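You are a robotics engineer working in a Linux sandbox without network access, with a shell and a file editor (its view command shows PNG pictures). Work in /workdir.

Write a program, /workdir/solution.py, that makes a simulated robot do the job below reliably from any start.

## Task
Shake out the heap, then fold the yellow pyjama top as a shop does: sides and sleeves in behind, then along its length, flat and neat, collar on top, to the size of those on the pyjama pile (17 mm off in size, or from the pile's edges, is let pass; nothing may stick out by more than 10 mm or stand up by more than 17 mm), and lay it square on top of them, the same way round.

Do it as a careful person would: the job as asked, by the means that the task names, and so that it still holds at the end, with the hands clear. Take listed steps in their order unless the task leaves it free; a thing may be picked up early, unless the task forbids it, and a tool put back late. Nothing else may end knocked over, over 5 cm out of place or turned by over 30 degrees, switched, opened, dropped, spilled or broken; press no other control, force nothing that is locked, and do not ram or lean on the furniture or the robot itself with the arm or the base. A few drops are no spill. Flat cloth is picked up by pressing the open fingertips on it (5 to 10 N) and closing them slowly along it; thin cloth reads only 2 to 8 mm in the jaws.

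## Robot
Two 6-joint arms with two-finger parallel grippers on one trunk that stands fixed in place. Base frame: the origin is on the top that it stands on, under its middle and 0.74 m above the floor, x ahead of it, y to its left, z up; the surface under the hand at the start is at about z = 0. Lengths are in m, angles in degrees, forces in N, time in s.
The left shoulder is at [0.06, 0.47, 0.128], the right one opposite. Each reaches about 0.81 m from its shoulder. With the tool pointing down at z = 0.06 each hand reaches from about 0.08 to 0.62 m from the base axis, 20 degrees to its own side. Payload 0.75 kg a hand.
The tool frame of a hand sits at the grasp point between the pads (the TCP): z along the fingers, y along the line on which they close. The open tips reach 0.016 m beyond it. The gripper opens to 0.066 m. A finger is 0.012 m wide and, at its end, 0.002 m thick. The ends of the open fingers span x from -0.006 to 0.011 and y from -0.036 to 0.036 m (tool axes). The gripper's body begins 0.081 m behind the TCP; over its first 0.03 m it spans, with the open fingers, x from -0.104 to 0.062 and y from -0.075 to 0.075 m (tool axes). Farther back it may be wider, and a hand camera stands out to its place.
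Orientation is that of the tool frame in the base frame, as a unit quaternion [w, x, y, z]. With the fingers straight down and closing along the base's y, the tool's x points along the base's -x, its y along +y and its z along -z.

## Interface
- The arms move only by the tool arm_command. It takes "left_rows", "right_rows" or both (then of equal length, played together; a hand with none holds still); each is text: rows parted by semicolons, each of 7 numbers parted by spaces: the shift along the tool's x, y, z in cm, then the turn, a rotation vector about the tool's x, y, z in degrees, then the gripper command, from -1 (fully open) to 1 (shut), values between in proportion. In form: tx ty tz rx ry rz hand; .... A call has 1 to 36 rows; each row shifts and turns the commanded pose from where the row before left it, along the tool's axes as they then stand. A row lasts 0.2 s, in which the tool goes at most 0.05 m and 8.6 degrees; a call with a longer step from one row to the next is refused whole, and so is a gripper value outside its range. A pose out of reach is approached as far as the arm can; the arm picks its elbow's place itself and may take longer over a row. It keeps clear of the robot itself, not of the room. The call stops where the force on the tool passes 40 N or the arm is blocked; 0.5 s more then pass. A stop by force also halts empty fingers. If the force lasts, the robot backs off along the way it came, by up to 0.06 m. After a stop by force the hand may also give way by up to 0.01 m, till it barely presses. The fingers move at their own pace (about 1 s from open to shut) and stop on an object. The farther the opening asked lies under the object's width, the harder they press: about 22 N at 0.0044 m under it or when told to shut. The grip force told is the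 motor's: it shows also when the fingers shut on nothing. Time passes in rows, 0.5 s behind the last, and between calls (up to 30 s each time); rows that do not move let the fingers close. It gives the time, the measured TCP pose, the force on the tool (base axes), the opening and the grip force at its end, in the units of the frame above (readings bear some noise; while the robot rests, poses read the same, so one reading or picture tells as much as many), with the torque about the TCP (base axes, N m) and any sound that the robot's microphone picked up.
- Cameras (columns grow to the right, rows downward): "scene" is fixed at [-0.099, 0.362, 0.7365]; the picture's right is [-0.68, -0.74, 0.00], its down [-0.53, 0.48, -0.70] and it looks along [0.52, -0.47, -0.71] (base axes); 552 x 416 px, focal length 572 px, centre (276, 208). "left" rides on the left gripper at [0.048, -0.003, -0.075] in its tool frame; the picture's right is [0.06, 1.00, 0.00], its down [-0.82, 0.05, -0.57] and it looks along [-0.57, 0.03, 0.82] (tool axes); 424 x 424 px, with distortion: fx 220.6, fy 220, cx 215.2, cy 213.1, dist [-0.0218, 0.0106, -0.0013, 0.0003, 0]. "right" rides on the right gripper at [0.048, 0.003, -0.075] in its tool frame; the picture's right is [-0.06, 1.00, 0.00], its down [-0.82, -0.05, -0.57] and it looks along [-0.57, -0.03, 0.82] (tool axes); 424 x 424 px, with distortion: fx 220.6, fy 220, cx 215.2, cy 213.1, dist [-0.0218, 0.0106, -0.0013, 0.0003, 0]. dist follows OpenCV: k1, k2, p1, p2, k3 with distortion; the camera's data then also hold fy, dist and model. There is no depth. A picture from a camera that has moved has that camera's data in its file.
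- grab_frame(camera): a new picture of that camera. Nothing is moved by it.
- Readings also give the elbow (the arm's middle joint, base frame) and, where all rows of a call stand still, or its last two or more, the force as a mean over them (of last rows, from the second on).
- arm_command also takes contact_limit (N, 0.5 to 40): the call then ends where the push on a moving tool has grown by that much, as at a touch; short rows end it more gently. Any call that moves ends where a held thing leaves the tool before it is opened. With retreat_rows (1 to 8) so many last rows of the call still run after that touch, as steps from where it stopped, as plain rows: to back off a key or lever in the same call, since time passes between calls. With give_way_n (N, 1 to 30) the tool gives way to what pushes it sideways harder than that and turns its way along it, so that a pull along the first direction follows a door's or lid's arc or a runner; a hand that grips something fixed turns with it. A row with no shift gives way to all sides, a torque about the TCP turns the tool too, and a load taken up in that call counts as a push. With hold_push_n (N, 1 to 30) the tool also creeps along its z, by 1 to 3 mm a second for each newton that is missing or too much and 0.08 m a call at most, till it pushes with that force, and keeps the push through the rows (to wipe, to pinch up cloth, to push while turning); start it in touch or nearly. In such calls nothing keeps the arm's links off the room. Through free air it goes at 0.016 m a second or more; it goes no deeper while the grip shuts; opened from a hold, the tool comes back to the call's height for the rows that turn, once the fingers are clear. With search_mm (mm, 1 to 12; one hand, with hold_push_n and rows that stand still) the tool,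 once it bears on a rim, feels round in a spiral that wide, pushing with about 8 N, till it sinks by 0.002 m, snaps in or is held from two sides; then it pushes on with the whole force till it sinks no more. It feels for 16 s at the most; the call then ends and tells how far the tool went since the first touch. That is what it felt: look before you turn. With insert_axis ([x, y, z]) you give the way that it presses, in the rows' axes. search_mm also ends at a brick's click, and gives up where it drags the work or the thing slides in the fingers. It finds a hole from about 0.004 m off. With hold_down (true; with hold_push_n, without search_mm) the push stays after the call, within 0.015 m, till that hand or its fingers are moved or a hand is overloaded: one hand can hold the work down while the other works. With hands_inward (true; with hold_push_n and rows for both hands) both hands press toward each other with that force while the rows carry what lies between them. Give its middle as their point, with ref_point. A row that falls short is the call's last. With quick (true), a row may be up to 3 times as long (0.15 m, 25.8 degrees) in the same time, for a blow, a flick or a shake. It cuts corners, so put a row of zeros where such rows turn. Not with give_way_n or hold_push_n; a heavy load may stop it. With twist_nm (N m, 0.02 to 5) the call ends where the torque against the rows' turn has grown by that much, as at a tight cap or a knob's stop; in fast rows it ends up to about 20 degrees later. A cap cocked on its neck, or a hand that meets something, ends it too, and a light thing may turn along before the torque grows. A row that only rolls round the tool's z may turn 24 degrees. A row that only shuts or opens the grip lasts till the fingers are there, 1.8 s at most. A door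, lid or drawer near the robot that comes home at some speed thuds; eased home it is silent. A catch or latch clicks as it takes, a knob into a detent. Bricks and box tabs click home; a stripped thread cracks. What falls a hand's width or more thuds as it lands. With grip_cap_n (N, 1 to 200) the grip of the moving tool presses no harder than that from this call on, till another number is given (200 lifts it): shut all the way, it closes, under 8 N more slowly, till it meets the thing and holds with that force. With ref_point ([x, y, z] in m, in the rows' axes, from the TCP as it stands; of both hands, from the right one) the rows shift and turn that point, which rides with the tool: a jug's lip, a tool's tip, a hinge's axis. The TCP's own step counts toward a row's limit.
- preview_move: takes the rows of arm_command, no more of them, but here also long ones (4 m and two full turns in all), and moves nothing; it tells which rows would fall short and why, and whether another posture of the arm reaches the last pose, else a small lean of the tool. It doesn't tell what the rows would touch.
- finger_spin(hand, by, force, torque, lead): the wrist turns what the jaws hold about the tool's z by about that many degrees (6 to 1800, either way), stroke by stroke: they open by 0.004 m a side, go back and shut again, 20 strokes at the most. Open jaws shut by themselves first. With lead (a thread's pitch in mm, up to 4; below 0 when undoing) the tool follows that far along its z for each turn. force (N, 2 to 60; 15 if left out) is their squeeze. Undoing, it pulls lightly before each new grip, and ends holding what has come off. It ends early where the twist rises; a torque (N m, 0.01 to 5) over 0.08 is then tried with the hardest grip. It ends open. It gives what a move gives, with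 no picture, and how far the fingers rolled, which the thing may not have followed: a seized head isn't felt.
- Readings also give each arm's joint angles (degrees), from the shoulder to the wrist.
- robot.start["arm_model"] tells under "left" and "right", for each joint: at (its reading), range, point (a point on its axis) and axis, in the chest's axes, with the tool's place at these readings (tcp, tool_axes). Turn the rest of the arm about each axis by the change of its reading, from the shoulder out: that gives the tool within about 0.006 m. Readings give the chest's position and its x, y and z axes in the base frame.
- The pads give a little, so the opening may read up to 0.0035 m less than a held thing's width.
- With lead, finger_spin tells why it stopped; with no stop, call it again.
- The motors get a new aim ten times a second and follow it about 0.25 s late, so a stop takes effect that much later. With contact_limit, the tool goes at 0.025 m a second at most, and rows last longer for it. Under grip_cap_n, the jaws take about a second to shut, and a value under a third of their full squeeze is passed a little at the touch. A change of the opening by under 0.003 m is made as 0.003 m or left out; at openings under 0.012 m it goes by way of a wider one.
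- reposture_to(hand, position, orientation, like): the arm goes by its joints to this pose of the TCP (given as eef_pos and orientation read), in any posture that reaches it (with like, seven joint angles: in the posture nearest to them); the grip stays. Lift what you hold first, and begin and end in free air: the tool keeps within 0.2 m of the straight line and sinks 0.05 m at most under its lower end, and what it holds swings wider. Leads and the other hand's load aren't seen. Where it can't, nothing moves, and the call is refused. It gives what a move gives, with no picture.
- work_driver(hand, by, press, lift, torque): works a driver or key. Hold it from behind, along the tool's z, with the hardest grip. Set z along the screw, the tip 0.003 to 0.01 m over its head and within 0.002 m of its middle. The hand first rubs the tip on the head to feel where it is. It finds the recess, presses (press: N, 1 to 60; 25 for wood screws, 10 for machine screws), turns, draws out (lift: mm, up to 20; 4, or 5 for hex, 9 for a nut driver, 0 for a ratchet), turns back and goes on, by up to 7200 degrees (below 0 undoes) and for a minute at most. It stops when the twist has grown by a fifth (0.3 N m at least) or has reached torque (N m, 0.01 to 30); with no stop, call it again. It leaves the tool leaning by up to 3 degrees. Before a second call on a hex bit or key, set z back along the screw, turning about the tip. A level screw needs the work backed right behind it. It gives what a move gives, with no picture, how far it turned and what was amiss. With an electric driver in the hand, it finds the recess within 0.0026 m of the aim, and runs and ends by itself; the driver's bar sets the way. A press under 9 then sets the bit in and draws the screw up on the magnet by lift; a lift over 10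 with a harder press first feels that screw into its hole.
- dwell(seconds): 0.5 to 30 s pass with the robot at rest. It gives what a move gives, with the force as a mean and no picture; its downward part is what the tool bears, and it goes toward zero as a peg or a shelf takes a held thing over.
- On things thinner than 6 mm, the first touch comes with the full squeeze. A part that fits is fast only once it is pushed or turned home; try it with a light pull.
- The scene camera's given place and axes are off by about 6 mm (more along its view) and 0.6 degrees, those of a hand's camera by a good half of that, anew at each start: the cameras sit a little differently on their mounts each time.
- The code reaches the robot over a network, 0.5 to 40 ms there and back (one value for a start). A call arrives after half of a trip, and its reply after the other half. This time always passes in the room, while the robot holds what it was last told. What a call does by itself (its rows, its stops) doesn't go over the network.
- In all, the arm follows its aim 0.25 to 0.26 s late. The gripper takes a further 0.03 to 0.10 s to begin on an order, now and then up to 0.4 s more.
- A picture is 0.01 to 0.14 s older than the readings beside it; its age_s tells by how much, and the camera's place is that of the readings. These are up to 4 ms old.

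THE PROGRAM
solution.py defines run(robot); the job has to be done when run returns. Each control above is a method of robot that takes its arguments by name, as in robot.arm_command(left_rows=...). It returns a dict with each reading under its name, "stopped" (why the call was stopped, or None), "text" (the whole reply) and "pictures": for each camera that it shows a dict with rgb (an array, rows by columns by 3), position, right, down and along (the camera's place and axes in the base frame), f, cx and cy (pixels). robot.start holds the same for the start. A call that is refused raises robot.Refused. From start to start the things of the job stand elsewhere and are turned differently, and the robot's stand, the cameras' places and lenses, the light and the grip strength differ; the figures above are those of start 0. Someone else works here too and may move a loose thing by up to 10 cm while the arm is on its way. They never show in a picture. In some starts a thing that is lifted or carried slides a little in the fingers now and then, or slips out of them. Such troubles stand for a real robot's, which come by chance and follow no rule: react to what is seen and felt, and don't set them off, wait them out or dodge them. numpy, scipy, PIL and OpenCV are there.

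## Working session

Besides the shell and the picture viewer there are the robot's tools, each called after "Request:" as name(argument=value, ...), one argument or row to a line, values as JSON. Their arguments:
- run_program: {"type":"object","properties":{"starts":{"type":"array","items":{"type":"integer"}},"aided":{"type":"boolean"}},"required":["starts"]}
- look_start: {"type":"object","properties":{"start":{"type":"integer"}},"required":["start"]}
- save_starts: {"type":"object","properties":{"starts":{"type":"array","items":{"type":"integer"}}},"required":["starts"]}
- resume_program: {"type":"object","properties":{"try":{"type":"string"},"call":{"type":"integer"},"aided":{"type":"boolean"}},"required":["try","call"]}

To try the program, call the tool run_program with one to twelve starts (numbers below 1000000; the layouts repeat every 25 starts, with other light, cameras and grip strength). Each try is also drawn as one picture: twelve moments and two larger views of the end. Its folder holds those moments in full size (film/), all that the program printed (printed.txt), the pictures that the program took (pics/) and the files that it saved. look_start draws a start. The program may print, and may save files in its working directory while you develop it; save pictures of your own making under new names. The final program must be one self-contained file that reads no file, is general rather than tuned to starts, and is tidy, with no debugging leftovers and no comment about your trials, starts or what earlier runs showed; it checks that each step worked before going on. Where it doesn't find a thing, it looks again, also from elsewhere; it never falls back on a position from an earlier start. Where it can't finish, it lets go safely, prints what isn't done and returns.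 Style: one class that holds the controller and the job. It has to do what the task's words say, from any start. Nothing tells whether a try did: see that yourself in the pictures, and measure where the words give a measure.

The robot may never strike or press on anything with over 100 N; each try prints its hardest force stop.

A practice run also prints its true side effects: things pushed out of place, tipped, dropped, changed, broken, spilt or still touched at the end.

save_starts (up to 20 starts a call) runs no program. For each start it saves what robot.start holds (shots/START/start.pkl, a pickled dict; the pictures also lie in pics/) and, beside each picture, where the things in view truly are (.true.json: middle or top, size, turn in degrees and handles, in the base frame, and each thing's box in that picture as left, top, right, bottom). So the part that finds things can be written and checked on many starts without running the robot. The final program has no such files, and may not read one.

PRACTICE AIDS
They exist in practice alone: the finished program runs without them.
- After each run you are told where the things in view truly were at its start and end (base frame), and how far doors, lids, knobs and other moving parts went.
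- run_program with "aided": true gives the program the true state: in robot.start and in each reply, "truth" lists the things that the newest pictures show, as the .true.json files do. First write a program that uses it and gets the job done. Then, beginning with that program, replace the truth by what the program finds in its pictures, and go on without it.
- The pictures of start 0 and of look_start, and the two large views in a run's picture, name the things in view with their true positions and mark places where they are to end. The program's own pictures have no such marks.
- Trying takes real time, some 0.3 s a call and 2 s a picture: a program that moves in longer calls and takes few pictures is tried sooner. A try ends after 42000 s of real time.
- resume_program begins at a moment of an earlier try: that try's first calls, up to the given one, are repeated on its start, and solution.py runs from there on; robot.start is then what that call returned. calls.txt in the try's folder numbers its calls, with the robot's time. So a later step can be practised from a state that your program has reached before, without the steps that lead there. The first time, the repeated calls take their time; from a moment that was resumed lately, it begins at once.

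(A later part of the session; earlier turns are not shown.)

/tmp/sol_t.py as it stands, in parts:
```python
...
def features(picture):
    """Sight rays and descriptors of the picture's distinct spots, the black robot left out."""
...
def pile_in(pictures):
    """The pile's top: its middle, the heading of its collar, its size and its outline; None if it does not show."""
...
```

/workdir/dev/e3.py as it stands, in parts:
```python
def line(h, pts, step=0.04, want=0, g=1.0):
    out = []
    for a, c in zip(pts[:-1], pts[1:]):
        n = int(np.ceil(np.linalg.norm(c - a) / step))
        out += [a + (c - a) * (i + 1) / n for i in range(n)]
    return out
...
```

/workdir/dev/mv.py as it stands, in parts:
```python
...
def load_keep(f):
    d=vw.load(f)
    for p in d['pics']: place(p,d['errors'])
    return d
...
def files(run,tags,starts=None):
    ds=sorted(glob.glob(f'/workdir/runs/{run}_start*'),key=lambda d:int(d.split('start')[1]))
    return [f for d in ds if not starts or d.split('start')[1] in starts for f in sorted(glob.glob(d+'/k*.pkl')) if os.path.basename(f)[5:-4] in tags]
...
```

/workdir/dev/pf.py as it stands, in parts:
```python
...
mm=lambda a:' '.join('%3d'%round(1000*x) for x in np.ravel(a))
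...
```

```bash
cd /workdir; ls /tmp/*.py; cat /tmp/pl.py; python3 /tmp/pl.py 029,030; df -h /workdir | tail -1
```

```text
/tmp/a.py
/tmp/col.py
/tmp/cw.py
/tmp/cw2.py
/tmp/dbg.py
/tmp/dbg2.py
/tmp/ee.py
/tmp/g.py
/tmp/h.py
/tmp/hc.py
/tmp/hem.py
/tmp/hh.py
/tmp/lf.py
/tmp/ll.py
/tmp/mem.py
/tmp/p1.py
/tmp/pb.py
/tmp/pe.py
/tmp/pl.py
/tmp/prof.py
/tmp/rec.py
/tmp/sd.py
/tmp/sol_t.py
/tmp/t.py
/tmp/t1.py
/tmp/t2.py
/tmp/t3.py
/tmp/t4.py
/tmp/t5.py
/tmp/tk.py
/tmp/tri.py
/tmp/vp.py
/tmp/wall.py
exec(open('/workdir/dev/pf.py').read().split("if __name__=='__main__'")[0])
import re
def tips(line):
    return {h:np.array(x.split(),float) for h,x in re.findall(r' ([lr]) \[([^\]]*)\]',line)}
rows=[]
for run in sys.argv[1].split(','):
  for dd in sorted(glob.glob(f'/workdir/runs/{run}_start*'),key=lambda d:int(d.split('start')[1])):
    s=dd.split('start')[1]; L=open(dd+'/log.txt').read().split('\n')
    keep=lambda xs,t:[int(x.split('KEEP ')[1].split()[0]) for x in xs if 'KEEP' in x and f' {t} ' in x]
    for i in [j for j,x in enumerate(L) if 'PINCH fold_length right' in x and 'PINCH' not in L[j+1] and len(tips(L[j+1]))==2]:
        if not keep(L[i:],'pack'): continue
        d=load_keep(f'{dd}/k{keep(L[:i],"strip")[-2]:03d}_strip.pkl'); e=square_end(cloth_in(d['pics'],0.009)['patch'],0.186,0.3,180)
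        p=load_keep(f'{dd}/k{keep(L[i:],"pack")[0]:03d}_pack.pkl'); pk=square_end(cloth_in(p['pics'],0.014)['patch'],0.186,0.17,180)
        if not pk: continue
        jl=[j for j in range(i) if 'PINCH fold_length left' in L[j]][-1]
        back=lambda j:next(tips(L[k]) for k in range(j,0,-1) if tips(L[k]))
        a={**back(jl),**back(i)}; b=tips(L[i+1]); u=lambda q:seen_from(e,np.array(q))[...,0]
        T0,T1=d['truth'],p['truth']; H=d['home']
        ex={'029':None,'030':0.026}[run] or float(re.findall(r"EXTRA_LENGTH': ([\d.]+)",'\n'.join(L[:i]))[-1])
        lh=e['length']-H['length']-ex
        print(s,'home',mm([H['length'],H['width']]),'strip',mm([e['length']]),'true hem,neck',mm([*u(T0['own_corners'][:2]),u(T0['neck'])]),'pinch',mm([u(a[h]) for h in 'lr']),'g',L[jl].split()[-1][3:6],L[i].split()[-1][3:6],'2lh',mm([2*lh]),'carried',mm([u(b[h])-2*lh for h in 'lr']),'hem',mm(u(T1['own_corners'][:2])-2*lh),'neck d',mm([u(T1['neck'])-u(T0['neck'])]),'fold',mm([u(pk['middle'])-lh]),'collar',mm([u(pk['middle'])+pk['length']-e['length']]),'len',mm([pk['length'],pk['length']-H['length']-ex]))
126 home 229 189 strip 438 true hem,neck  16  24 427 pinch  23  20 g 065 059 2lh 379 carried -29 -33 hem  -4 -34 neck d  -5 fold  -3 collar  -5 len 247  -2
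131 home 226 189 strip 438 true hem,neck   9  20 422 pinch  23  19 g 032 053 2lh 375 carried -31 -30 hem  10 -14 neck d   0 fold   4 collar  -2 len 244  -6
131 home 226 189 strip 433 true hem,neck   6  14 423 pinch  23  22 g 073 049 2lh 372 carried -29 -29 hem   9  -7 neck d  -3 fold   3 collar   1 len 245  -1
134 home 227 187 strip 437 true hem,neck  28  20 430 pinch  23  21 g 043 066 2lh 379 carried -28 -30 hem -14   0 neck d  -2 fold   3 collar  -6 len 238  -9
134 home 227 187 strip 434 true hem,neck  15  19 427 pinch  24  21 g 056 034 2lh 365 carried -28 -30 hem  16  -1 neck d  -4 fold   4 collar  -5 len 241 -10
135 home 227 187 strip 433 true hem,neck  18  27 410 pinch  25  22 g 063 027 2lh 365 carried -26 -27 hem   0 -22 neck d   0 fold   7 collar   1 len 245  -6
135 home 227 187 strip 435 true hem,neck   6  10 413 pinch  24  23 g 065 043 2lh 377 carried -30 -30 hem   2  -1 neck d   0 fold   6 collar  -1 len 240  -7
137 home 231 189 strip 439 true hem,neck   7  14 415 pinch  24  23 g 04 053 2lh 369 carried -30 -29 hem   5 -18 neck d  -2 fold   6 collar  -1 len 248  -7
137 home 231 189 strip 438 true hem,neck   7  13 416 pinch  24  22 g 053 047 2lh 375 carried -28 -29 hem  -3 -16 neck d   0 fold   4 collar   2 len 248  -2
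138 home 229 189 strip 438 true hem,neck  11  20 418 pinch  23  22 g 065 068 2lh 377 carried -29 -26 hem   0  -8 neck d  -1 fold   5 collar  -5 len 239 -10
138 home 229 189 strip 436 true hem,neck  19  10 420 pinch  25  23 g 034 031 2lh 365 carried -29 -29 hem   2  -1 neck d  -4 fold   2 collar  -3 len 248  -5
141 home 229 187 strip 440 true hem,neck   5  11 419 pinch  23  20 g 034 034 2lh 374 carried -31 -29 hem   7  -3 neck d  -3 fold   4 collar  -5 len 244  -9
143 home 226 187 strip 433 true hem,neck   6  17 417 pinch  23  22 g 06 062 2lh 367 carried -29 -30 hem  12  -8 neck d  -1 fold   5 collar   0 len 244  -5
143 home 226 187 strip 429 true hem,neck  12  14 417 pinch  24  22 g 065 064 2lh 366 carried -29 -30 hem   5  -7 neck d  -1 fold   4 collar   1 len 243  -3
144 home 226 187 strip 436 true hem,neck  16  31 424 pinch  23  20 g 063 038 2lh 381 carried -30 -29 hem   9  -9 neck d  -2 fold   7 collar  -3 len 237  -9
144 home 226 187 strip 426 true hem,neck  13  23 415 pinch  22  22 g 038 061 2lh 353 carried -29 -30 hem  11   6 neck d   0 fold  11 collar   2 len 241  -9
146 home 233 192 strip 433 true hem,neck  24  26 420 pinch  24  21 g 023 023 2lh 360 carried -30 -28 hem -14  -9 neck d   1 fold   1 collar  -2 len 250  -3
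146 home 233 192 strip 433 true hem,neck  11  23 419 pinch  26  24 g 035 043 2lh 354 carried -27 -29 hem  -4 -21 neck d   0 fold   1 collar   2 len 257   1
147 home 222 183 strip 424 true hem,neck  11   6 412 pinch  25  24 g 041 033 2lh 356 carried -26 -29 hem  11   8 neck d   0 fold  10 collar  -4 len 231 -15
150 home 227 187 strip 435 true hem,neck  14  19 422 pinch  22  21 g 052 044 2lh 365 carried -31 -27 hem  21  13 neck d  -3 fold   6 collar  -5 len 242 -11
152 home 227 187 strip 434 true hem,neck  13  18 430 pinch  22  22 g 059 057 2lh 362 carried -32 -28 hem  12  -3 neck d  -2 fold   4 collar  -2 len 248  -6
154 home 230 190 strip 435 true hem,neck  10  11 416 pinch  24  23 g 036 035 2lh 358 carried -29 -30 hem   1  -1 neck d  -1 fold   4 collar  -3 len 248  -8
155 home 229 188 strip 439 true hem,neck  12  27 433 pinch  24  21 g 064 064 2lh 369 carried -27 -31 hem   5 -12 neck d  -8 fold   8 collar  -7 len 239 -15
155 home 229 188 strip 436 true hem,neck  12  19 423 pinch  24  22 g 057 062 2lh 362 carried -30 -29 hem  20   2 neck d  -1 fold   8 collar  -1 len 245  -9
158 home 227 188 strip 443 true hem,neck  18  38 427 pinch  23  22 g 035 03 2lh 380 carried -30 -26 hem   0 -22 neck d  -6 fold   8 collar  -8 len 237 -16
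161 home 232 192 strip 435 true hem,neck  18  28 422 pinch  23  20 g 034 044 2lh 354 carried -30 -28 hem   5  -7 neck d   0 fold   4 collar   0 len 254  -4
161 home 232 192 strip 440 true hem,neck  32  28 426 pinch  24  23 g 063 046 2lh 364 carried -28 -30 hem -13 -17 neck d   0 fold   3 collar   0 len 256  -3
163 home 227 188 strip 435 true hem,neck   7  15 415 pinch  24  20 g 036 056 2lh 363 carried -29 -29 hem  13   0 neck d  -2 fold   5 collar  -2 len 246  -7
165 home 231 189 strip 439 true hem,neck  17  26 420 pinch  23  22 g 036 02 2lh 364 carried -28 -28 hem   2 -23 neck d  -1 fold   4 collar  -2 len 251  -6
167 home 228 188 strip 429 true hem,neck   6   7 408 pinch  25  20 g 04 044 2lh 349 carried -28 -28 hem  -5 -16 neck d  -1 fold   0 collar  -1 len 253  -1
171 home 231 190 strip 440 true hem,neck  10  12 425 pinch  24  25 g 036 041 2lh 367 carried -28 -28 hem -11 -13 neck d   0 fold  -5 collar   0 len 262   5
171 home 231 190 strip 443 true hem,neck  25  33 427 pinch  23  23 g 041 022 2lh 372 carried -29 -28 hem -17 -38 neck d  -1 fold  -5 collar   0 len 261   5
171 home 231 190 strip 434 true hem,neck  15  23 422 pinch  24  20 g 034 047 2lh 355 carried -27 -30 hem   0 -13 neck d  -1 fold   3 collar   2 len 256  -1
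173 home 226 187 strip 438 true hem,neck  18  12 424 pinch  24  22 g 05 065 2lh 372 carried -29 -31 hem   1  -7 neck d  -1 fold   7 collar  -3 len 243  -9
173 home 226 187 strip 433 true hem,neck  12  23 418 pinch  24  20 g 065 036 2lh 362 carried -28 -30 hem  11  -5 neck d  -2 fold   9 collar  -2 len 241 -11
173 home 226 187 strip 434 true hem,neck  11  10 414 pinch  24  20 g 043 054 2lh 364 carried -28 -30 hem  -7  -9 neck d   0 fold   2 collar  -2 len 248  -4
174 home 226 188 strip 433 true hem,neck  13   8 419 pinch  24  20 g 039 054 2lh 363 carried -31 -33 hem   1  -4 neck d  -1 fold   4 collar   0 len 247  -5
174 home 226 188 strip 435 true hem,neck   6  33 420 pinch  23  22 g 068 027 2lh 365 carried -30 -28 hem  17 -21 neck d   0 fold  10 collar   2 len 244  -8
/dev/vda        252G   24G   58G  30% /
```

```bash
cd /workdir; cat dev/pf.py; python3 dev/pf.py 030 all all; cat /tmp/lf.py; python3 /tmp/lf.py 030
```

```text
"""pf.py run starts which: edge profiles of the k-th laid keep against the true pile"""
exec(open('/workdir/dev/mv.py').read().split("if __name__")[0])
mm=lambda a:' '.join('%3d'%round(1000*x) for x in np.ravel(a))
def stack_cloth(d,pile):
    corners = vec(-1, 1, 1, 1, 1, -1, -1, -1).reshape(4, 2) * (pile["length"] / 2, pile["width"] / 2)
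    cells=seen_from(pile, plan_points(0.0)) / np.abs(corners[0])
    for p,a,b in zip(d['pics'],corners,np.roll(corners,1,axis=0)): p['trust']=1 + 30 * (cells @ np.sign((a + b).round(6)) >= np.abs(cells).max(2)).astype(np.uint8)
    return cloth_in(d['pics'],PILE_TOP+0.016)
if __name__=='__main__':
  a=sys.argv
  for dd in sorted(glob.glob(f'/workdir/runs/{a[1]}_start*'),key=lambda d:int(d.split('start')[1])):
    s=dd.split('start')[1]
    if a[2]!='all' and s not in a[2].split(','): continue
    fs=files(a[1],['laid'],[s])
    for f in (fs if a[3]=='all' else [fs[int(k)] for k in a[3].split(',') if fs]):
        d=load_keep(f); est=d['pile']; cloth=stack_cloth(d,est)
        pile=est
        if d['piles']: c,h=d['piles'][True]; pile=dict(middle=vec(*c[:2],0),heading=h+90,length=.229,width=.189)
        L=seen_from(pile,outline(cloth['patch']))
        prof={'fold':[breadth(L[:,::-1],-1,v)-.1145 for v in np.linspace(-.07,.07,15)],'left':[breadth(L,1,u)-.0945 for u in np.linspace(-.09,.06,15)],'right':[breadth(L,-1,u)-.0945 for u in np.linspace(-.09,.06,15)]}
        o=overhangs(pile,L)
        teal=largest_patch(plan(d['pics'],PILE_TOP-0.002)[0][...,1]>0.5)
        print(s,f[-12:-9],'max',mm(o),'size',mm(o.reshape(2,2).sum(1)),'|',' | '.join(k+' '+mm([min(p),np.median(p)]) for k,p in prof.items()),'| moon %.4f'%area(cloth['white']),'z',d['truth'] and mm(d['truth']['top_z']-.042),'est',mm(seen_from(pile,est['middle'])),mm([est['length']-.229,est['width']-.189]),'teal',mm(overhangs(est,seen_from(est,outline(teal)))) if teal.any() else '')
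150 021 max -30  17   4  -3 size -13   2 | fold   8  15 | left  -8   1 | right -22  -7 | moon 0.0031 z  36 est   2  -1  -1  -2 teal   4 -138   2  -2
150 023 max  -2  -1   5  -4 size  -3   1 | fold  -8  -2 | left   0   3 | right -14  -7 | moon 0.0026 z  32 est   3  -1  -1  -2 teal   3 -202 -41 -72
152 020 max -25  11  -4   8 size -14   3 | fold   1   9 | left -21 -11 | right -27  -1 | moon 0.0027 z  44 est   6  -1  -2  -3 teal   2 -140   2  -1
152 022 max  -2  -8  -2  -4 size -10  -6 | fold -14 -10 | left  -8  -7 | right -15  -5 | moon 0.0027 z  38 est   6   0  -2  -3 teal -24 -151 -166  -1
154 021 max -35  25   3  -2 size -10   1 | fold   9  24 | left -51   1 | right -39  -6 | moon 0.0028 z  56 est  -7   4  -1  -1 teal   2 -158 -97  -4
154 023 max -20  16   7  -2 size  -3   5 | fold   9  15 | left  -5   5 | right -23  -6 | moon 0.0027 z  36 est  -7   4  -1  -1 teal   2 -163 -97  -4
155 020 max -44  26  11 -15 size -18  -4 | fold -17  22 | left -30  -1 | right -55 -21 | moon 0.0032 z  43 est   0  -1  -2  -2 teal   4 -11  -1  -2
155 022 max   1  15  17 -16 size  16   0 | fold -57  13 | left  -3   7 | right -40 -23 | moon 0.0020 z  39 est   2  -1  -2  -2 teal  -1  -6 -92  -1
155 023 max   2  14  16 -16 size  16   0 | fold -57  13 | left  -6   7 | right -40 -23 | moon 0.0020 z  39 est   2  -1  -2  -2 teal   0  -6 -90  -2
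155 025 max  12   9  21 -15 size  21   6 | fold -66   7 | left   1  12 | right -49 -27 | moon 0.0018 z  38 est   2  -2  -2  -2 teal -25  -5 -143  -2
155 026 max  12   9  20 -15 size  21   5 | fold -66   7 | left   1  13 | right -50 -27 | moon 0.0018 z  38 est   2  -2  -2  -2 teal -25  -5 -143  -2
155 027 max  12  10  21 -14 size  22   7 | fold -62   8 | left   3  12 | right -48 -26 | moon 0.0019 z  37 est   2  -2  -2  -2 teal -25  -4 -142  -1
155 111 max -23  14  -1   6 size  -9   5 | fold  -5  11 | left -17  -9 | right -27   2 | moon 0.0031 z  44 est   0  -1  -2  -2 teal   5 -165  -1  -2
155 113 max   2   3   2   9 size   6  11 | fold  -6   2 | left -18  -4 | right  -7   5 | moon 0.0028 z  35 est   4   0  -2  -2 teal   3 -184  -3 -108
158 020 max -48  30  -2   0 size -18  -3 | fold  22  27 | left -41  -6 | right -56  -2 | moon 0.0031 z  34 est -10  -2  -2  -2 teal   8 -155   4  -4
158 022 max -14   7   0   1 size  -7   0 | fold   4   6 | left  -5  -1 | right -12  -2 | moon 0.0027 z  34 est  -4  -1  -2  -2 teal  -3 -204 -52 -67
161 144 max -16  20  21  -1 size   4  21 | fold  13  18 | left   4  18 | right -25  -4 | moon 0.0016 z  34 est  -3   1   3   2 teal   0 -197  -5 -85
161 146 max   7  11  29  -7 size  18  23 | fold   4  10 | left  21  28 | right -36  -9 | moon 0.0012 z  38 est   1  15   3   2 teal -26 -125 -174  18
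161 147 max   8  11  30  -9 size  19  21 | fold   4   9 | left  22  28 | right -35 -11 | moon 0.0023 z  38 est   3   0   3   2 teal -22 -126 -158   4
161 149 max  17   2  33  -6 size  19  26 | fold  -8   2 | left  22  30 | right -36 -10 | moon 0.0026 z  43 est   4  -1   3   2 teal -28 -124 -157   4
161 150 max  17   3  33  -6 size  20  27 | fold  -6   2 | left  22  30 | right -37 -10 | moon 0.0026 z  43 est   4  -2   3   2 teal -28 -122 -155   2
161 151 max  18   3  32  -5 size  21  27 | fold  -6   3 | left  22  30 | right -35 -10 | moon 0.0025 z  42 est   4  -2   3   2 teal -29 -122 -157   2
161 203 max -14   6  18   0 size  -8  18 | fold  -4   2 | left   9  13 | right -31 -12 | moon 0.0019 z  47 est   0   0   2   1 teal   5 -128  -7  -5
163 022 max -28  16   3   5 size -12   7 | fold   2  10 | left -10  -1 | right -31  -1 | moon 0.0031 z  39 est  -2   4  -2  -2 teal   6 -161  -1  -2
163 024 max   1  -2   8   3 size   0  11 | fold  -9  -5 | left -10   2 | right -11   1 | moon 0.0028 z  30 est   1   5  -2  -2 teal   0 -204 -26 -93
165 022 max -21  22  14  10 size   1  23 | fold  11  20 | left -44  11 | right -26   5 | moon 0.0029 z  41 est  -2   4   0  -1 teal   2 -160   1  -1
165 024 max  -5  19  15   9 size  14  24 | fold   7  15 | left -10  13 | right -17   6 | moon 0.0028 z  37 est  -2   4   0  -1 teal   2 -174   1 -109
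165 025 max  -7  18  15   9 size  11  24 | fold   8  15 | left  -8  13 | right -17   6 | moon 0.0028 z  37 est  -2   4   0  -1 teal   2 -172   1 -104
165 027 max   0  17  17   9 size  17  26 | fold   5  12 | left  -1  14 | right -11   4 | moon 0.0026 z  37 est  -2   4   0  -1 teal   1 -181   1 -115
165 028 max   2  14  17   9 size  16  26 | fold   5  12 | left   0  14 | right -11   4 | moon 0.0026 z  37 est  -2   4   0  -1 teal  -1 -181   1 -114
165 030 max   2  12  17  10 size  14  27 | fold  -1   9 | left   5  13 | right -11   5 | moon 0.0025 z  37 est  -1   4   0  -1 teal  -1 -189   1 -146
167 021 max -66  21   4   6 size -45  10 | fold   7  17 | left -106  -2 | right -65  -7 | moon 0.0025 z  68 est -10   4  -3  -3 teal  -1 -146   0  -2
167 023 max -31  -2   9   2 size -32  11 | fold  -5  -3 | left   3   6 | right -20  -5 | moon 0.0025 z  63 est -10   4  -3  -3 teal   3 -196 -38 -18
167 024 max -31  -1   9   2 size -33  11 | fold  -5  -3 | left   4   6 | right -18  -6 | moon 0.0025 z  63 est -10   4  -3  -3 teal  -1 -196 -38 -35
167 026 max -11  -7  13  -3 size -18  10 | fold -17 -10 | left   6  11 | right -15  -9 | moon 0.0025 z  56 est -10   5  -3  -3 teal -202  -3 -15 -16
167 027 max -10  -7  15  -3 size -17  12 | fold -17 -10 | left   6  11 | right -15  -8 | moon 0.0025 z  56 est -10   5  -3  -3 teal -202  -3 -13 -20
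167 029 max   2   0  15  -5 size   2  10 | fold -10  -2 | left   7  12 | right -12  -9 | moon 0.0025 z  33 est  -9   5  -3  -3 teal -212  -3 -17 -81
171 039 max  -3  -5  16   1 size  -8  17 | fold -11  -7 | left   6  10 | right -12  -1 | moon 0.0022 z  57 est   0   5   0   0 teal  -5 -183 -124  -2
171 040 max   1  -2  16   2 size  -1  18 | fold  -8  -3 | left   8  10 | right -11  -1 | moon 0.0028 z  34 est   0   5   0   0 teal  -8 -183 -135  -2
171 041 max   1   1  17   2 size   1  19 | fold  -5  -1 | left   8  11 | right -11   0 | moon 0.0028 z  34 est   0   5   0   0 teal  -8 -185 -135  -2
171 042 max  -1  -2  16   1 size  -3  18 | fold  -7  -3 | left   8  10 | right -12  -1 | moon 0.0028 z  36 est   0   5   0   0 teal  -8 -183 -135  -2
171 043 max   0   1  16   1 size   0  18 | fold  -5  -1 | left   8  10 | right -12   0 | moon 0.0028 z  36 est   0   5   0   0 teal  -9 -183 -135  -2
171 044 max  -1   0  16   1 size  -1  17 | fold  -7  -2 | left   8  11 | right -11   0 | moon 0.0028 z  36 est   0   5   0   0 teal  -9 -185 -135  -2
171 101 max  -1   0  17  12 size  -1  29 | fold -10  -2 | left  -6  16 | right -12   2 | moon 0.0027 z  59 est   1   5   1   0 teal  -1 -179   4 -104
171 102 max  -4   2  17  13 size  -2  30 | fold  -8   1 | left  -6  15 | right -12   4 | moon 0.0028 z  51 est   1   5   1   0 teal  -1 -180   1 -106
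171 103 max  -5   5  17  14 size   0  30 | fold  -5   3 | left  -4  15 | right -14   5 | moon 0.0029 z  51 est   1   5   1   0 teal  -1 -179   2 -103
171 105 max   7  -3  18  12 size   4  30 | fold -11  -5 | left  13  18 | right -12   5 | moon 0.0028 z  35 est   1   5   1   0 teal -26 -179 -175  -2
171 106 max   7  -1  18  12 size   6  30 | fold  -8  -2 | left  10  16 | right -11   5 | moon 0.0029 z  35 est   1   5   1   0 teal -25 -181 -175  -2
171 107 max   8  -3  20  12 size   4  32 | fold -11  -5 | left  14  18 | right -12   4 | moon 0.0028 z  35 est   1   5   1   0 teal -26 -178 -176  -2
171 178 max -14   2  19  11 size -12  30 | fold  -8   0 | left   7  12 | right -26   5 | moon 0.0023 z  43 est   0   5   1   0 teal  -3 -164 -124  -2
171 180 max  10  -4  34   7 size   7  41 | fold -22 -10 | left  19  28 | right -11   1 | moon 0.0028 z  34 est   4  17   1   0 teal -18 -168 -158  16
171 181 max  12  -3  34   7 size   9  40 | fold -18  -7 | left  19  27 | right -11   1 | moon 0.0028 z  34 est   5   4   1   0 teal -12 -166 -139   3
171 182 max  13  -4  33   6 size   9  39 | fold -22  -8 | left  20  29 | right -11   1 | moon 0.0028 z  34 est   5   4   1   0 teal -14 -166 -142   3
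171 183 max  12  -4  33   6 size   8  40 | fold -20  -7 | left  20  29 | right -11   1 | moon 0.0028 z  34 est   5   4   1   0 teal -14 -166 -142   3
171 184 max  13  -4  33   6 size   9  39 | fold -22  -8 | left  19  29 | right -11   1 | moon 0.0028 z  34 est   5   4   1   0 teal -20 -166 -148   3
173 020 max -32  23  -6  18 size  -9  12 | fold  14  22 | left -53 -10 | right -20  12 | moon 0.0030 z  43 est  -9  -1  -3  -2 teal   6 -167   1  -4
173 022 max  -4   7   0  15 size   3  15 | fold   2   5 | left  -8  -4 | right   2   8 | moon 0.0025 z  32 est  -5  -2  -3  -2 teal   3 -210 -20 -140
173 023 max  -4   7   0  15 size   3  15 | fold   3   5 | left  -8  -4 | right   2   8 | moon 0.0026 z  32 est  -5  -2  -3  -2 teal   3 -211 -20 -138
173 024 max  -2   7   1  15 size   5  17 | fold   2   5 | left  -7  -3 | right   2   8 | moon 0.0025 z  31 est  -5  -2  -3  -2 teal   3 -215 -33 -138
173 025 max  -2   7   2  15 size   5  17 | fold   2   5 | left  -7  -3 | right   2   8 | moon 0.0025 z  31 est  -5  -2  -3  -2 teal   3 -215 -33 -140
173 026 max  -2   6   4  14 size   5  18 | fold   1   4 | left  -6  -2 | right   1   8 | moon 0.0024 z  31 est  -5  -1  -3  -2 teal -24 -186 -175  -4
173 071 max -41  21   1   7 size -20   8 | fold  14  18 | left -30  -4 | right -33   3 | moon 0.0030 z  48 est  -7  -1  -2  -3 teal   4 -149   2  -2
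173 073 max  -3  10   4  11 size   7  15 | fold   1   9 | left -10  -2 | right -13   9 | moon 0.0025 z  35 est  -6  -1  -2  -3 teal -23 -178 -172  -3
173 074 max  -2  10   4  11 size   8  15 | fold   0   8 | left -10  -1 | right -13   9 | moon 0.0026 z  35 est  -6  -1  -2  -3 teal -23 -178 -172  -3
173 075 max  -1  11   5  11 size  10  16 | fold   1   9 | left -10   1 | right -13   8 | moon 0.0024 z  36 est  -6  -1  -2  -3 teal -22 -181 -171  -3
173 076 max  -1  10   5  11 size   9  16 | fold   1   9 | left -10   1 | right -13   9 | moon 0.0025 z  36 est  -6  -1  -2  -3 teal -23 -178 -172  -2
173 077 max  -3  11   6  11 size   8  17 | fold   1  10 | left  -8   1 | right -13   9 | moon 0.0024 z  36 est  -6  -1  -2  -3 teal -23 -178 -172  -2
173 128 max -42  16   0   9 size -26   9 | fold   6  14 | left -88  -6 | right -35   3 | moon 0.0026 z  67 est  -7   1  -3  -2 teal   4 -150   0  -2
173 130 max -14  -2   1  10 size -16  11 | fold  -6  -4 | left  -7  -2 | right -16   2 | moon 0.0026 z  47 est  -5   1  -3  -2 teal   3 -179   0 -89
173 131 max -13  -2   1  10 size -14  11 | fold  -6  -4 | left  -7  -2 | right -18   2 | moon 0.0026 z  47 est  -5   1  -3  -2 teal   3 -179   0 -84
173 132 max -15  -2   1  10 size -17  11 | fold  -5  -3 | left  -7  -2 | right -16   2 | moon 0.0026 z  44 est  -5   1  -3  -2 teal   3 -179   0 -89
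173 133 max -14  -2   1  11 size -16  11 | fold  -6  -4 | left  -7  -2 | right -16   2 | moon 0.0026 z  44 est  -5   1  -3  -2 teal   3 -183   0 -89
173 134 max -14  -2   1  10 size -16  11 | fold  -5  -4 | left  -6  -1 | right -18   1 | moon 0.0026 z  44 est  -5   1  -3  -2 teal   3 -191 -15 -90
174 021 max -55  34   9  28 size -21  37 | fold -14   9 | left -46   0 | right -118   2 | moon 0.0000 z  61 est  -4   1  -4  -3 teal   6 -125   2  -2
174 081 max -38  20   4   2 size -19   5 | fold  -7  16 | left -40  -1 | right -40 -12 | moon 0.0032 z  48 est  -5   1  -4  -3 teal   6 -116   0  -2
174 083 max -13   7   6  -2 size  -6   4 | fold  -9   1 | left  -3   3 | right -24 -11 | moon 0.0028 z  36 est  -2   1  -4  -3 teal   2 -131 -113  -2
exec(open('/workdir/dev/pf.py').read().split("if __name__=='__main__'")[0])
import re
def tips(line):
    return {h:np.array(x.split(),float) for h,x in re.findall(r' ([lr]) \[([^\]]*)\]',line)}
for run in sys.argv[1].split(','):
  for dd in sorted(glob.glob(f'/workdir/runs/{run}_start*'),key=lambda d:int(d.split('start')[1])):
    s=dd.split('start')[1]; L=open(dd+'/log.txt').read().split('\n')
    for i in [j for j,x in enumerate(L) if 'PINCH fold_length right' in x and 'PINCH' not in L[j+1] and len(tips(L[j+1]))==2]:
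        ks=[int(x.split('KEEP ')[1].split()[0]) for x in L[:i] if 'KEEP' in x and ' strip ' in x][-2:]
        k=ks[0] if run>='029' else ks[-1]
        d=load_keep(f'{dd}/k{k:03d}_strip.pkl'); e=square_end(cloth_in(d['pics'],0.009)['patch'],0.186,0.3,180)
        m0,w0=cross_section(e['local'],0.03); m1,w1=cross_section(e['local'],0.35)
        if run>='029':
            c=load_keep(f'{dd}/k{ks[1]:03d}_strip.pkl'); mc,wc=cross_section(seen_from(e,outline(footprint(c['pics'],0.009))),0.03)
        else: mc,wc=m0,w0
        jl=[j for j in range(i) if 'PINCH fold_length left' in L[j]][-1]
        a={**tips(L[jl-1]),**tips(L[i-1])}; b=tips(L[i+1]); r=tips(L[i+2])
        f=lambda t,m:mm([seen_from(e,t[h])[1]-m for h in 'rl'])
        kp=[int(x.split('KEEP ')[1].split()[0]) for x in L[i:] if 'KEEP' in x and ' pack ' in x]
        if not kp: continue
        kp=kp[0]
        p=load_keep(f'{dd}/k{kp:03d}_pack.pkl'); pl=seen_from(e,outline(footprint(p['pics'],0.012)))
        C=lambda d:np.array(sorted(seen_from(e,np.array(d['truth']['own_corners'][:2])).tolist(),key=lambda p:-p[1]))[:,1]
        print(s,'hem',mm([m0,w0]),'close',mm([mc,wc]),'chest',mm([m1,w1]),'| pinched R,L',f(a,mc),'carried',f(b,m1),'z',mm([b['r'][2],b['l'][2]]),'up',f(r,m1),'| corners',mm(C(d)-mc),'->',mm(C(p)-m1),'| strip mid',mm([cross_section(e['local'],u)[0]-m1 for u in (.1,.18,.25,.3)]),'w',mm([cross_section(e['local'],u)[1] for u in (.1,.18,.25,.3)]))
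150 hem  -2 169 close  -3 163 chest -11 183 | pinched R,L  53 -65 carried  59 -71 z  31  32 up  60 -74 | corners  14 -11 ->  24 -24 | strip mid  11  13  12   7 w 169 167 169 175
152 hem  -1 152 close  -2 150 chest  -3 174 | pinched R,L  52 -56 carried  54 -59 z  31  32 up  59 -61 | corners  20   0 ->  19 -21 | strip mid   2   3   3   4 w 158 166 170 170
154 hem  -2 174 close  -3 169 chest  -6 182 | pinched R,L  59 -65 carried  63 -72 z  30  32 up  65 -74 | corners  27  -9 ->  45 -17 | strip mid   7   6   5   3 w 166 169 171 175
155 hem  -5 136 close  -7 128 chest   2 166 | pinched R,L  36 -45 carried  39 -47 z  27  31 up  39 -50 | corners  21   4 ->  22  -1 | strip mid  -3  -2   0   3 w 140 150 156 158
155 hem   0 163 close  -1 157 chest  -5 175 | pinched R,L  54 -60 carried  58 -64 z  27  30 up  61 -67 | corners  33  -3 ->  30 -21 | strip mid   4   7   7   3 w 163 163 161 167
158 hem   0 155 close  -1 148 chest  -1 171 | pinched R,L  46 -55 carried  49 -61 z  23  32 up  50 -62 | corners  14  -4 ->  25  -7 | strip mid   2  -1   1   0 w 161 167 166 169
161 hem  -4 192 close  -4 180 chest  -6 188 | pinched R,L  66 -73 carried  69 -78 z  25  30 up  72 -79 | corners  33 -34 ->  58 -39 | strip mid   5   7   5   3 w 184 182 184 176
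161 hem   3 174 close   4 160 chest  -4 190 | pinched R,L  54 -63 carried  56 -68 z  27  30 up  58 -70 | corners  27 -16 ->  31 -24 | strip mid   1   6   4   3 w 180 186 176 180
163 hem  -1 173 close  -2 169 chest  -6 183 | pinched R,L  56 -66 carried  60 -68 z  26  33 up  64 -72 | corners  31  -9 ->  32 -18 | strip mid   5   8   6   3 w 175 175 171 173
165 hem  -1 182 close   0 176 chest  -4 185 | pinched R,L  63 -69 carried  64 -75 z  27  32 up  69 -79 | corners  24 -25 ->  37 -34 | strip mid   3   5   5   2 w 181 179 173 175
167 hem  -1 176 close   1 172 chest  -5 190 | pinched R,L  60 -68 carried  66 -72 z  28  33 up  67 -74 | corners  22 -17 ->  25 -25 | strip mid   5   5   6   5 w 178 180 174 186
171 hem   0 181 close   0 173 chest  -7 179 | pinched R,L  63 -69 carried  68 -72 z  29  31 up  68 -73 | corners  42 -27 ->  51 -43 | strip mid   7   8   8   5 w 179 176 169 171
171 hem  -5 186 close   3 166 chest  -1 182 | pinched R,L  58 -59 carried  61 -65 z  25  30 up  61 -65 | corners  40 -23 ->  43 -31 | strip mid   1   3   3   1 w 180 176 172 174
171 hem   2 174 close   0 162 chest  -6 187 | pinched R,L  52 -65 carried  54 -72 z  28  33 up  57 -72 | corners  51 -18 ->  53 -35 | strip mid   4   3   9   4 w 180 181 174 178
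173 hem  -3 166 close  -2 164 chest  -1 174 | pinched R,L  60 -63 carried  62 -68 z  29  33 up  66 -71 | corners  27 -16 ->  41 -19 | strip mid   0   2   2   1 w 170 172 176 174
173 hem  -2 163 close  -4 159 chest   3 181 | pinched R,L  50 -60 carried  51 -65 z  29  32 up  56 -68 | corners  44 -12 ->  49 -15 | strip mid  -3  -3  -3   0 w 167 167 168 177
173 hem  -4 163 close  -6 159 chest  -7 181 | pinched R,L  52 -61 carried  56 -66 z  27  31 up  59 -68 | corners  51  -9 ->  48 -19 | strip mid   8   9   8   2 w 162 166 171 173
174 hem  -3 166 close  -2 164 chest  -3 172 | pinched R,L  60 -64 carried  61 -73 z  28  31 up  66 -73 | corners  20 -13 ->  30 -24 | strip mid   3   3   3   1 w 164 166 166 170
174 hem  -1 166 close  -1 163 chest   0 176 | pinched R,L  54 -62 carried  54 -66 z  28  31 up  57 -68 | corners  25 -11 ->  25 -21 | strip mid   1   1   2   1 w 159 167 169 172
```

```bash
cd /workdir; cat /tmp/tri.py | head -40; sed -n 1,30p dev/mv.py; ls runs/030_start171 | head -20; ls runs/030_start171/pics | head; ls runs/030_start171/pics | wc -l
```

```text
"""strip, pack, laid side by side"""
exec(open("/workdir/dev/hm.py").read().rsplit("if __name__",1)[0])
def framed(d,c,h):
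    R=turn(UP,-h); out=[]
    for p in d['pics']:
        q=dict(p); q['place']=R@(p['place']-vec(*c[:2],0)); q['view']=R@p['view']; out.append(q)
    return out
run=sys.argv[1]; ims=[]
for s in sys.argv[2].split(','):
    fs=files(run,['strip','pack','laid'],[s]); tags=[os.path.basename(f)[5:-4] for f in fs]
    for k,t in enumerate(tags):
        if t!='laid' or (tags[:k].count('laid') and not os.environ.get('ALL')): continue
        st=load_keep(fs[max(i for i in range(k) if tags[i]=='strip')]); pk=load_keep(fs[k-1]); ld=load_keep(fs[k])
        e=square_end(cloth_in(st['pics'],0.009)['patch'],0.19,0.3,180)
        a=mosaic(framed(st,spot(e,0.22,0),e['heading']),0.012,2,(-0.25,0.25,-0.125,0.125),power=5)
        cv2.rectangle(a,(125-95,0),(125+95,499),(255,255,255),1)
        e=square_end(cloth_in(pk['pics'],0.014)['patch'],0.19,0.17,180)
        b=mosaic(framed(pk,spot(e,0.12,0),e['heading']),0.018,2,(-0.125,0.125,-0.125,0.125),power=5)
        c,h=ld['piles'][True] if ld['piles'] else (ld['pile']['middle'],ld['pile']['heading']-90)
        c=mosaic(framed(ld,c,h+90),0.056,2,(-0.125,0.125,-0.125,0.125),power=5)
        for m in (b,c): cv2.rectangle(m,(125-95,125-115),(125+95,125+115),(255,255,255),1)
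        im=np.hstack([a[:500,:250],np.vstack([b[:250,:250],c[:250,:250]])]); cv2.putText(im,s,(4,14),0,0.5,(255,255,255),1); ims.append(im)
vw.sheet(ims,3,'/workdir/pics/v.png')
"""mv.py run tags [starts] [cols] [up]: mosaics of surveys"""
exec(open('/workdir/dev/tl.py').read())
def load_keep(f):
    d=vw.load(f)
    for p in d['pics']: place(p,d['errors'])
    return d
def mos(f,box=(0.04,0.64,-0.28,0.36),up=1.4,h=0.004,mark=True):
    h={"laid":0.06,"final":0.06,"pile":0.04,"pack":0.02,"strip":0.012}.get(os.path.basename(f)[5:-4],h)
    d=load_keep(f); im=mosaic([p for p in d['pics'] if p['camera']!='scene'],h,up,box,power=5); t=d['truth']
    im=vw.grid(im,*box,CELL/up,0.1)
    if t and mark:
        for p,c in zip(t['own_corners']+[t['neck']],[(255,0,0),(255,0,255),(0,0,255),(0,255,255),(0,255,0)]): cv2.circle(im,px(p,box,up),3,c,1)
    cv2.putText(im,f.split('/')[-2].split('start')[1]+' '+os.path.basename(f)[:-4]+(' z%.3f'%t['top_z'] if t else ''),(40,14),0,0.5,(255,255,255),1)
    return im
def files(run,tags,starts=None):
    ds=sorted(glob.glob(f'/workdir/runs/{run}_start*'),key=lambda d:int(d.split('start')[1]))
    return [f for d in ds if not starts or d.split('start')[1] in starts for f in sorted(glob.glob(d+'/k*.pkl')) if os.path.basename(f)[5:-4] in tags]
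if __name__=='__main__':
    a=sys.argv; starts=a[3].split(',') if len(a)>3 and a[3]!='all' else None
    box=eval(a[6]) if len(a)>6 else (0.04,0.64,-0.28,0.36)
    vw.sheet([mos(f,box,up=float(a[5]) if len(a)>5 else 1.4) for f in files(a[1],a[2].split(','),starts)],int(a[4]) if len(a)>4 else 4,'/workdir/pics/v.png')
calls.txt
film
film.png
k001_pile.pkl
k002_heap.pkl
k003_heap.pkl
k004_top.pkl
k005_top.pkl
k006_g_mishap.pkl
k007_top.pkl
k008_g_mishap.pkl
k009_top.pkl
k010_top.pkl
k011_top.pkl
k012_top.pkl
k013_top.pkl
k014_top.pkl
k015_top.pkl
k016_top.pkl
k017_top.pkl
000_left.json
000_left.png
000_right.json
000_right.png
000_scene.json
000_scene.png
003_left.json
003_left.png
006_left.json
006_left.png
1870
```

```bash
cd /workdir; cat dev/tl.py; cat > /tmp/tz.py <<'EOF'
"""height of the table as triangulated from each kind of look"""
exec(open('/workdir/dev/pf.py').read().split("if __name__=='__main__'")[0])
def tri(pics):
    found=[features(p) for p in pics]; m=cv2.BFMatcher(); out=[]
    for i in range(len(pics)):
        for j in range(i):
            (ri,di),(rj,dj)=found[i],found[j]
            if min(len(ri),len(rj))<2 or np.linalg.norm(pics[i]['place']-pics[j]['place'])<0.05: continue
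            for a,b in m.knnMatch(di,dj,k=2):
                if a.distance<0.78*b.distance:
                    u,v=pics[i]['view']@ri[a.queryIdx],pics[j]['view']@rj[a.trainIdx]; p,q=pics[i]['place'],pics[j]['place']
                    t=np.linalg.lstsq(np.stack([u,-v],1),q-p,rcond=None)[0]; X,Y=p+t[0]*u,q+t[1]*v
                    if np.linalg.norm(X-Y)<0.003 and u@v<0.97 and t.min()>0: out.append((X+Y)/2)
    return np.array(out).reshape(-1,3)
for run in sys.argv[1].split(','):
  for dd in sorted(glob.glob(f'/workdir/runs/{run}_start*'),key=lambda d:int(d.split('start')[1])):
    s=dd.split('start')[1]; line=[s]
    for tag in ('pile','top','strip','pack'):
        for f in files(run,[tag],[s])[:2]:
            d=load_keep(f); X=tri(d['pics']); z=X[np.abs(X[:,2])<0.009,2] if tag!='pile' else X[np.abs(X[:,2])<0.015,2]
            line.append(f"{tag} {1000*np.median(z):5.1f} ({len(z)})" if len(z) else tag+' -')
            if tag=='pile':
                e=pile_in(d['pics']); z=X[np.abs(X[:,2]-0.042)<0.012,2]; line.append(f"top {1000*np.median(z)-42:5.1f} ({len(z)}) size "+mm([e['length']-.229,e['width']-.189]))
    print(' | '.join(line),flush=True)
EOF
python3 /tmp/tz.py 029 > /tmp/o1.txt 2>&1 & python3 /tmp/tz.py 030 > /tmp/o2.txt 2>&1; wait; cat /tmp/o1.txt /tmp/o2.txt
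```

```text
"""offline helpers"""
import sys,glob,pickle,os,numpy as np,cv2,time
sys.path.insert(0,'/workdir/dev'); import vw
for _f in ('core_head','core_cam','core_see'): exec(open(f'/workdir/dev/{_f}.py').read())
def old_picture(f):
    d=vw.load(f); p=dict(d['pic']); p['camera']=d['cam']; p['axes']=camera_axes(p); p['position']=np.asarray(p['position'],float)
    if d['cam']!='scene': p['joints']=np.array(d['read'][d['cam']+'_joint angles'])[[0,1,3,4,5,6]]*JOINT_SIGN[d['cam']]
    p['tag']=d['tag']; p['truth']=d.get('truth'); return p
def place(p,errors):
    p['place'],p['view']=corrected_camera(p,errors[p['camera']]); p['layers']=colour_layers(p); return p
def mosaic(pics,height=0.003,up=2,box=(0.0,0.7,-0.55,0.45),power=3):
    """rgb mosaic, +x up, +y left"""
    x0,x1,y0,y1=box; res=CELL/up
    X,Y=np.meshgrid(np.arange(x1,x0,-res),np.arange(y1,y0,-res),indexing='ij'); P=np.stack([X,Y,np.full(X.shape,height)],-1)
    acc=np.zeros(X.shape+(3,),'f4'); W=np.zeros(X.shape,'f4')
    for p in pics:
        uv,d=project(p,P); ok=cv2.remap(p['layers'][...,3].copy(),uv,None,cv2.INTER_LINEAR)>252
        im=cv2.remap(p['rgb'],uv,None,cv2.INTER_CUBIC).astype('f4')
        m=(p['layers'][...,0]>204)&(p['layers'][...,3]>0)
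        g=np.array([175,135,60])/np.median(p['rgb'][m],0) if m.sum()>500 else 1.0
        st=(p['place'][2]-height)/np.linalg.norm(P-p['place'],axis=2)
        w=np.minimum(cv2.distanceTransform(ok.astype('u1'),cv2.DIST_L2,3)/15,1)*(np.clip(st-0.35,0,1)**2/d**2)**power
        acc+=im*g*w[...,None]; W+=w
    return np.clip(acc/(W[...,None]+1e-12),0,255).astype('u1')
def px(p,box,up=2): return int(round((box[3]-p[1])/CELL*up)),int(round((box[1]-p[0])/CELL*up))
def show_mask(m): return np.ascontiguousarray(m[::-1,::-1])
126 | pile   3.4 (11) | top  -4.0 (129) size   0   0 | pile  -3.3 (10) | top  -5.3 (114) size  -1  -1 | top   7.6 (38) | top   7.9 (112) | strip   0.7 (6) | strip   6.5 (1) | pack   6.0 (5) | pack   4.4 (7)
131 | pile   1.0 (10) | top  -4.2 (89) size  -3   0 | pile   2.9 (10) | top  -5.1 (77) size  -2   0 | top   5.3 (71) | top   4.5 (197) | strip   3.6 (13) | strip   4.9 (8) | pack   4.9 (16) | pack   5.3 (16)
134 | pile   1.8 (18) | top  -5.1 (109) size  -2  -2 | pile   2.4 (16) | top  -4.6 (80) size  -2  -2 | top   4.4 (14) | top   5.9 (8) | strip   3.9 (2) | strip   7.6 (1) | pack   6.3 (4) | pack   2.3 (4)
135 | pile  -0.2 (11) | top  -5.9 (103) size  -2  -2 | pile   0.7 (8) | top  -6.8 (109) size  -3  -1 | top   7.3 (34) | top   7.4 (110) | strip   4.0 (4) | strip   8.4 (33) | pack   7.1 (10) | pack   7.1 (12)
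137 | pile   3.5 (10) | top  -4.9 (97) size   2   0 | pile   2.8 (10) | top  -4.5 (89) size   1   0 | top   7.0 (59) | top   7.0 (47) | strip   5.2 (3) | strip   8.1 (10) | pack   6.5 (12) | pack   6.0 (7)
138 | pile   8.8 (4) | top  -4.6 (70) size   0   0 | pile   1.4 (3) | top  -5.5 (62) size   0   3 | top   8.7 (1) | top   5.1 (17) | strip   5.6 (2) | strip   3.7 (2) | pack  -3.3 (3) | pack   7.1 (6)
141 | pile   2.4 (6) | top  -3.7 (133) size   0  -2 | pile  -1.4 (4) | top  -4.1 (124) size   0  -2 | top   7.8 (18) | top   8.2 (45) | strip   4.6 (5) | strip   8.0 (4) | pack   3.1 (6) | pack   5.3 (5)
142 | pile   3.1 (12) | top  -2.9 (58) size   3   1
143 | pile   6.1 (10) | top  -5.6 (99) size  -3  -2 | pile   0.9 (6) | top  -6.0 (103) size  -3  -3 | top   5.3 (14) | top   5.7 (19) | strip   4.9 (8) | strip   6.4 (16) | pack   6.1 (15) | pack   4.9 (8)
144 | pile   2.0 (6) | top  -5.2 (80) size  -3  -2 | pile  -3.0 (6) | top  -5.6 (70) size  -3  -3 | top   5.5 (29) | top   5.3 (91) | strip   3.6 (5) | strip   3.7 (4) | pack   7.2 (5) | pack   1.9 (11)
146 | pile  -3.8 (3) | top  -2.0 (104) size   4   3 | pile   5.3 (6) | top  -3.0 (82) size   3   3 | top   6.2 (8) | top   6.9 (6) | strip   7.9 (4) | strip - | pack   0.1 (3) | pack   1.3 (2)
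147 | pile  -2.5 (8) | top  -9.4 (60) size  -7  -6 | pile  -0.9 (7) | top -10.2 (39) size  -7  -6 | top   6.7 (44) | top   6.7 (99) | strip   4.8 (13) | strip   2.5 (7) | pack   7.7 (8) | pack   5.0 (6)
150 | pile  -1.2 (15) | top  -5.3 (40) size  -2  -2 | pile  -3.5 (14) | top  -4.6 (24) size  -2  -1 | top   7.1 (23) | top   8.2 (62) | strip   4.8 (1) | strip - | pack   7.8 (9) | pack   7.6 (7)
152 | pile   1.5 (7) | top  -5.9 (94) size  -2  -2 | pile   2.6 (13) | top  -6.1 (115) size  -1  -2 | top   3.3 (66) | top   3.4 (40) | strip  -2.9 (3) | strip   5.1 (8) | pack   6.0 (4) | pack   6.4 (7)
154 | pile   6.5 (2) | top  -0.3 (26) size   1   1 | pile   3.7 (3) | top  -3.0 (14) size   1   0 | top   5.7 (19) | top   7.5 (83) | strip   7.2 (3) | strip   5.1 (4) | pack   6.9 (11) | pack   5.8 (6)
155 | pile  -0.0 (7) | top  -5.4 (57) size   0  -1 | pile  -0.3 (11) | top  -5.3 (64) size  -2   0 | top   7.3 (12) | top   5.7 (21) | strip   5.9 (4) | strip  -1.0 (1) | pack   3.7 (6) | pack   5.1 (5)
158 | pile   2.0 (6) | top  -5.3 (112) size  -2  -1 | pile   3.0 (5) | top  -5.3 (100) size  -3  -1 | top   6.1 (22) | top   7.0 (31) | strip   3.3 (5) | strip   7.5 (4) | pack   1.5 (9) | pack   6.6 (5)
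161 | pile   4.7 (3) | top  -3.9 (76) size   3   3 | pile  -5.1 (4) | top  -4.2 (40) size   3   4 | top   4.6 (11) | top   5.2 (8) | strip   1.1 (13) | strip - | pack   8.9 (3) | pack   4.2 (8)
163 | pile   6.2 (6) | top  -3.7 (118) size  -2  -1 | pile   8.7 (7) | top  -3.7 (99) size  -1   0 | top   7.0 (21) | top   7.9 (81) | strip   3.6 (9) | strip   7.9 (13) | pack   7.5 (10) | pack   7.5 (10)
165 | pile   4.9 (5) | top  -5.3 (33) size   2   0 | pile   2.7 (3) | top  -3.2 (44) size   4   0 | top   1.6 (14) | top   6.3 (30) | strip   3.2 (7) | strip  -2.0 (1) | pack - | pack   1.6 (2)
167 | pile  -2.0 (13) | top  -6.4 (95) size  -1  -1 | pile  -3.4 (11) | top  -7.3 (98) size  -1  -1 | top   6.2 (13) | top   8.1 (35) | strip   5.5 (12) | strip   7.3 (8) | pack   7.3 (8) | pack   7.7 (7)
171 | pile   2.7 (3) | top  -3.6 (33) size   2   1 | pile   7.6 (1) | top  -2.9 (48) size   2   1 | top   5.0 (7) | top   0.7 (3) | strip  -1.6 (2) | strip   5.2 (3) | pack   4.8 (2) | pack   8.5 (1)
173 | pile   0.2 (10) | top  -6.4 (56) size  -3  -2 | pile  -0.1 (7) | top  -6.5 (61) size  -3  -2 | top   4.8 (9) | top   8.3 (9) | strip   0.6 (2) | strip   7.5 (3) | pack   6.0 (5) | pack  -3.1 (5)
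174 | pile  -2.1 (9) | top  -6.4 (118) size  -3  -1 | pile  -3.6 (5) | top  -6.8 (102) size  -3  -1 | top   3.8 (60) | top   2.6 (155) | strip   3.5 (9) | strip   7.6 (2) | pack   7.6 (3) | pack   4.8 (12)
```

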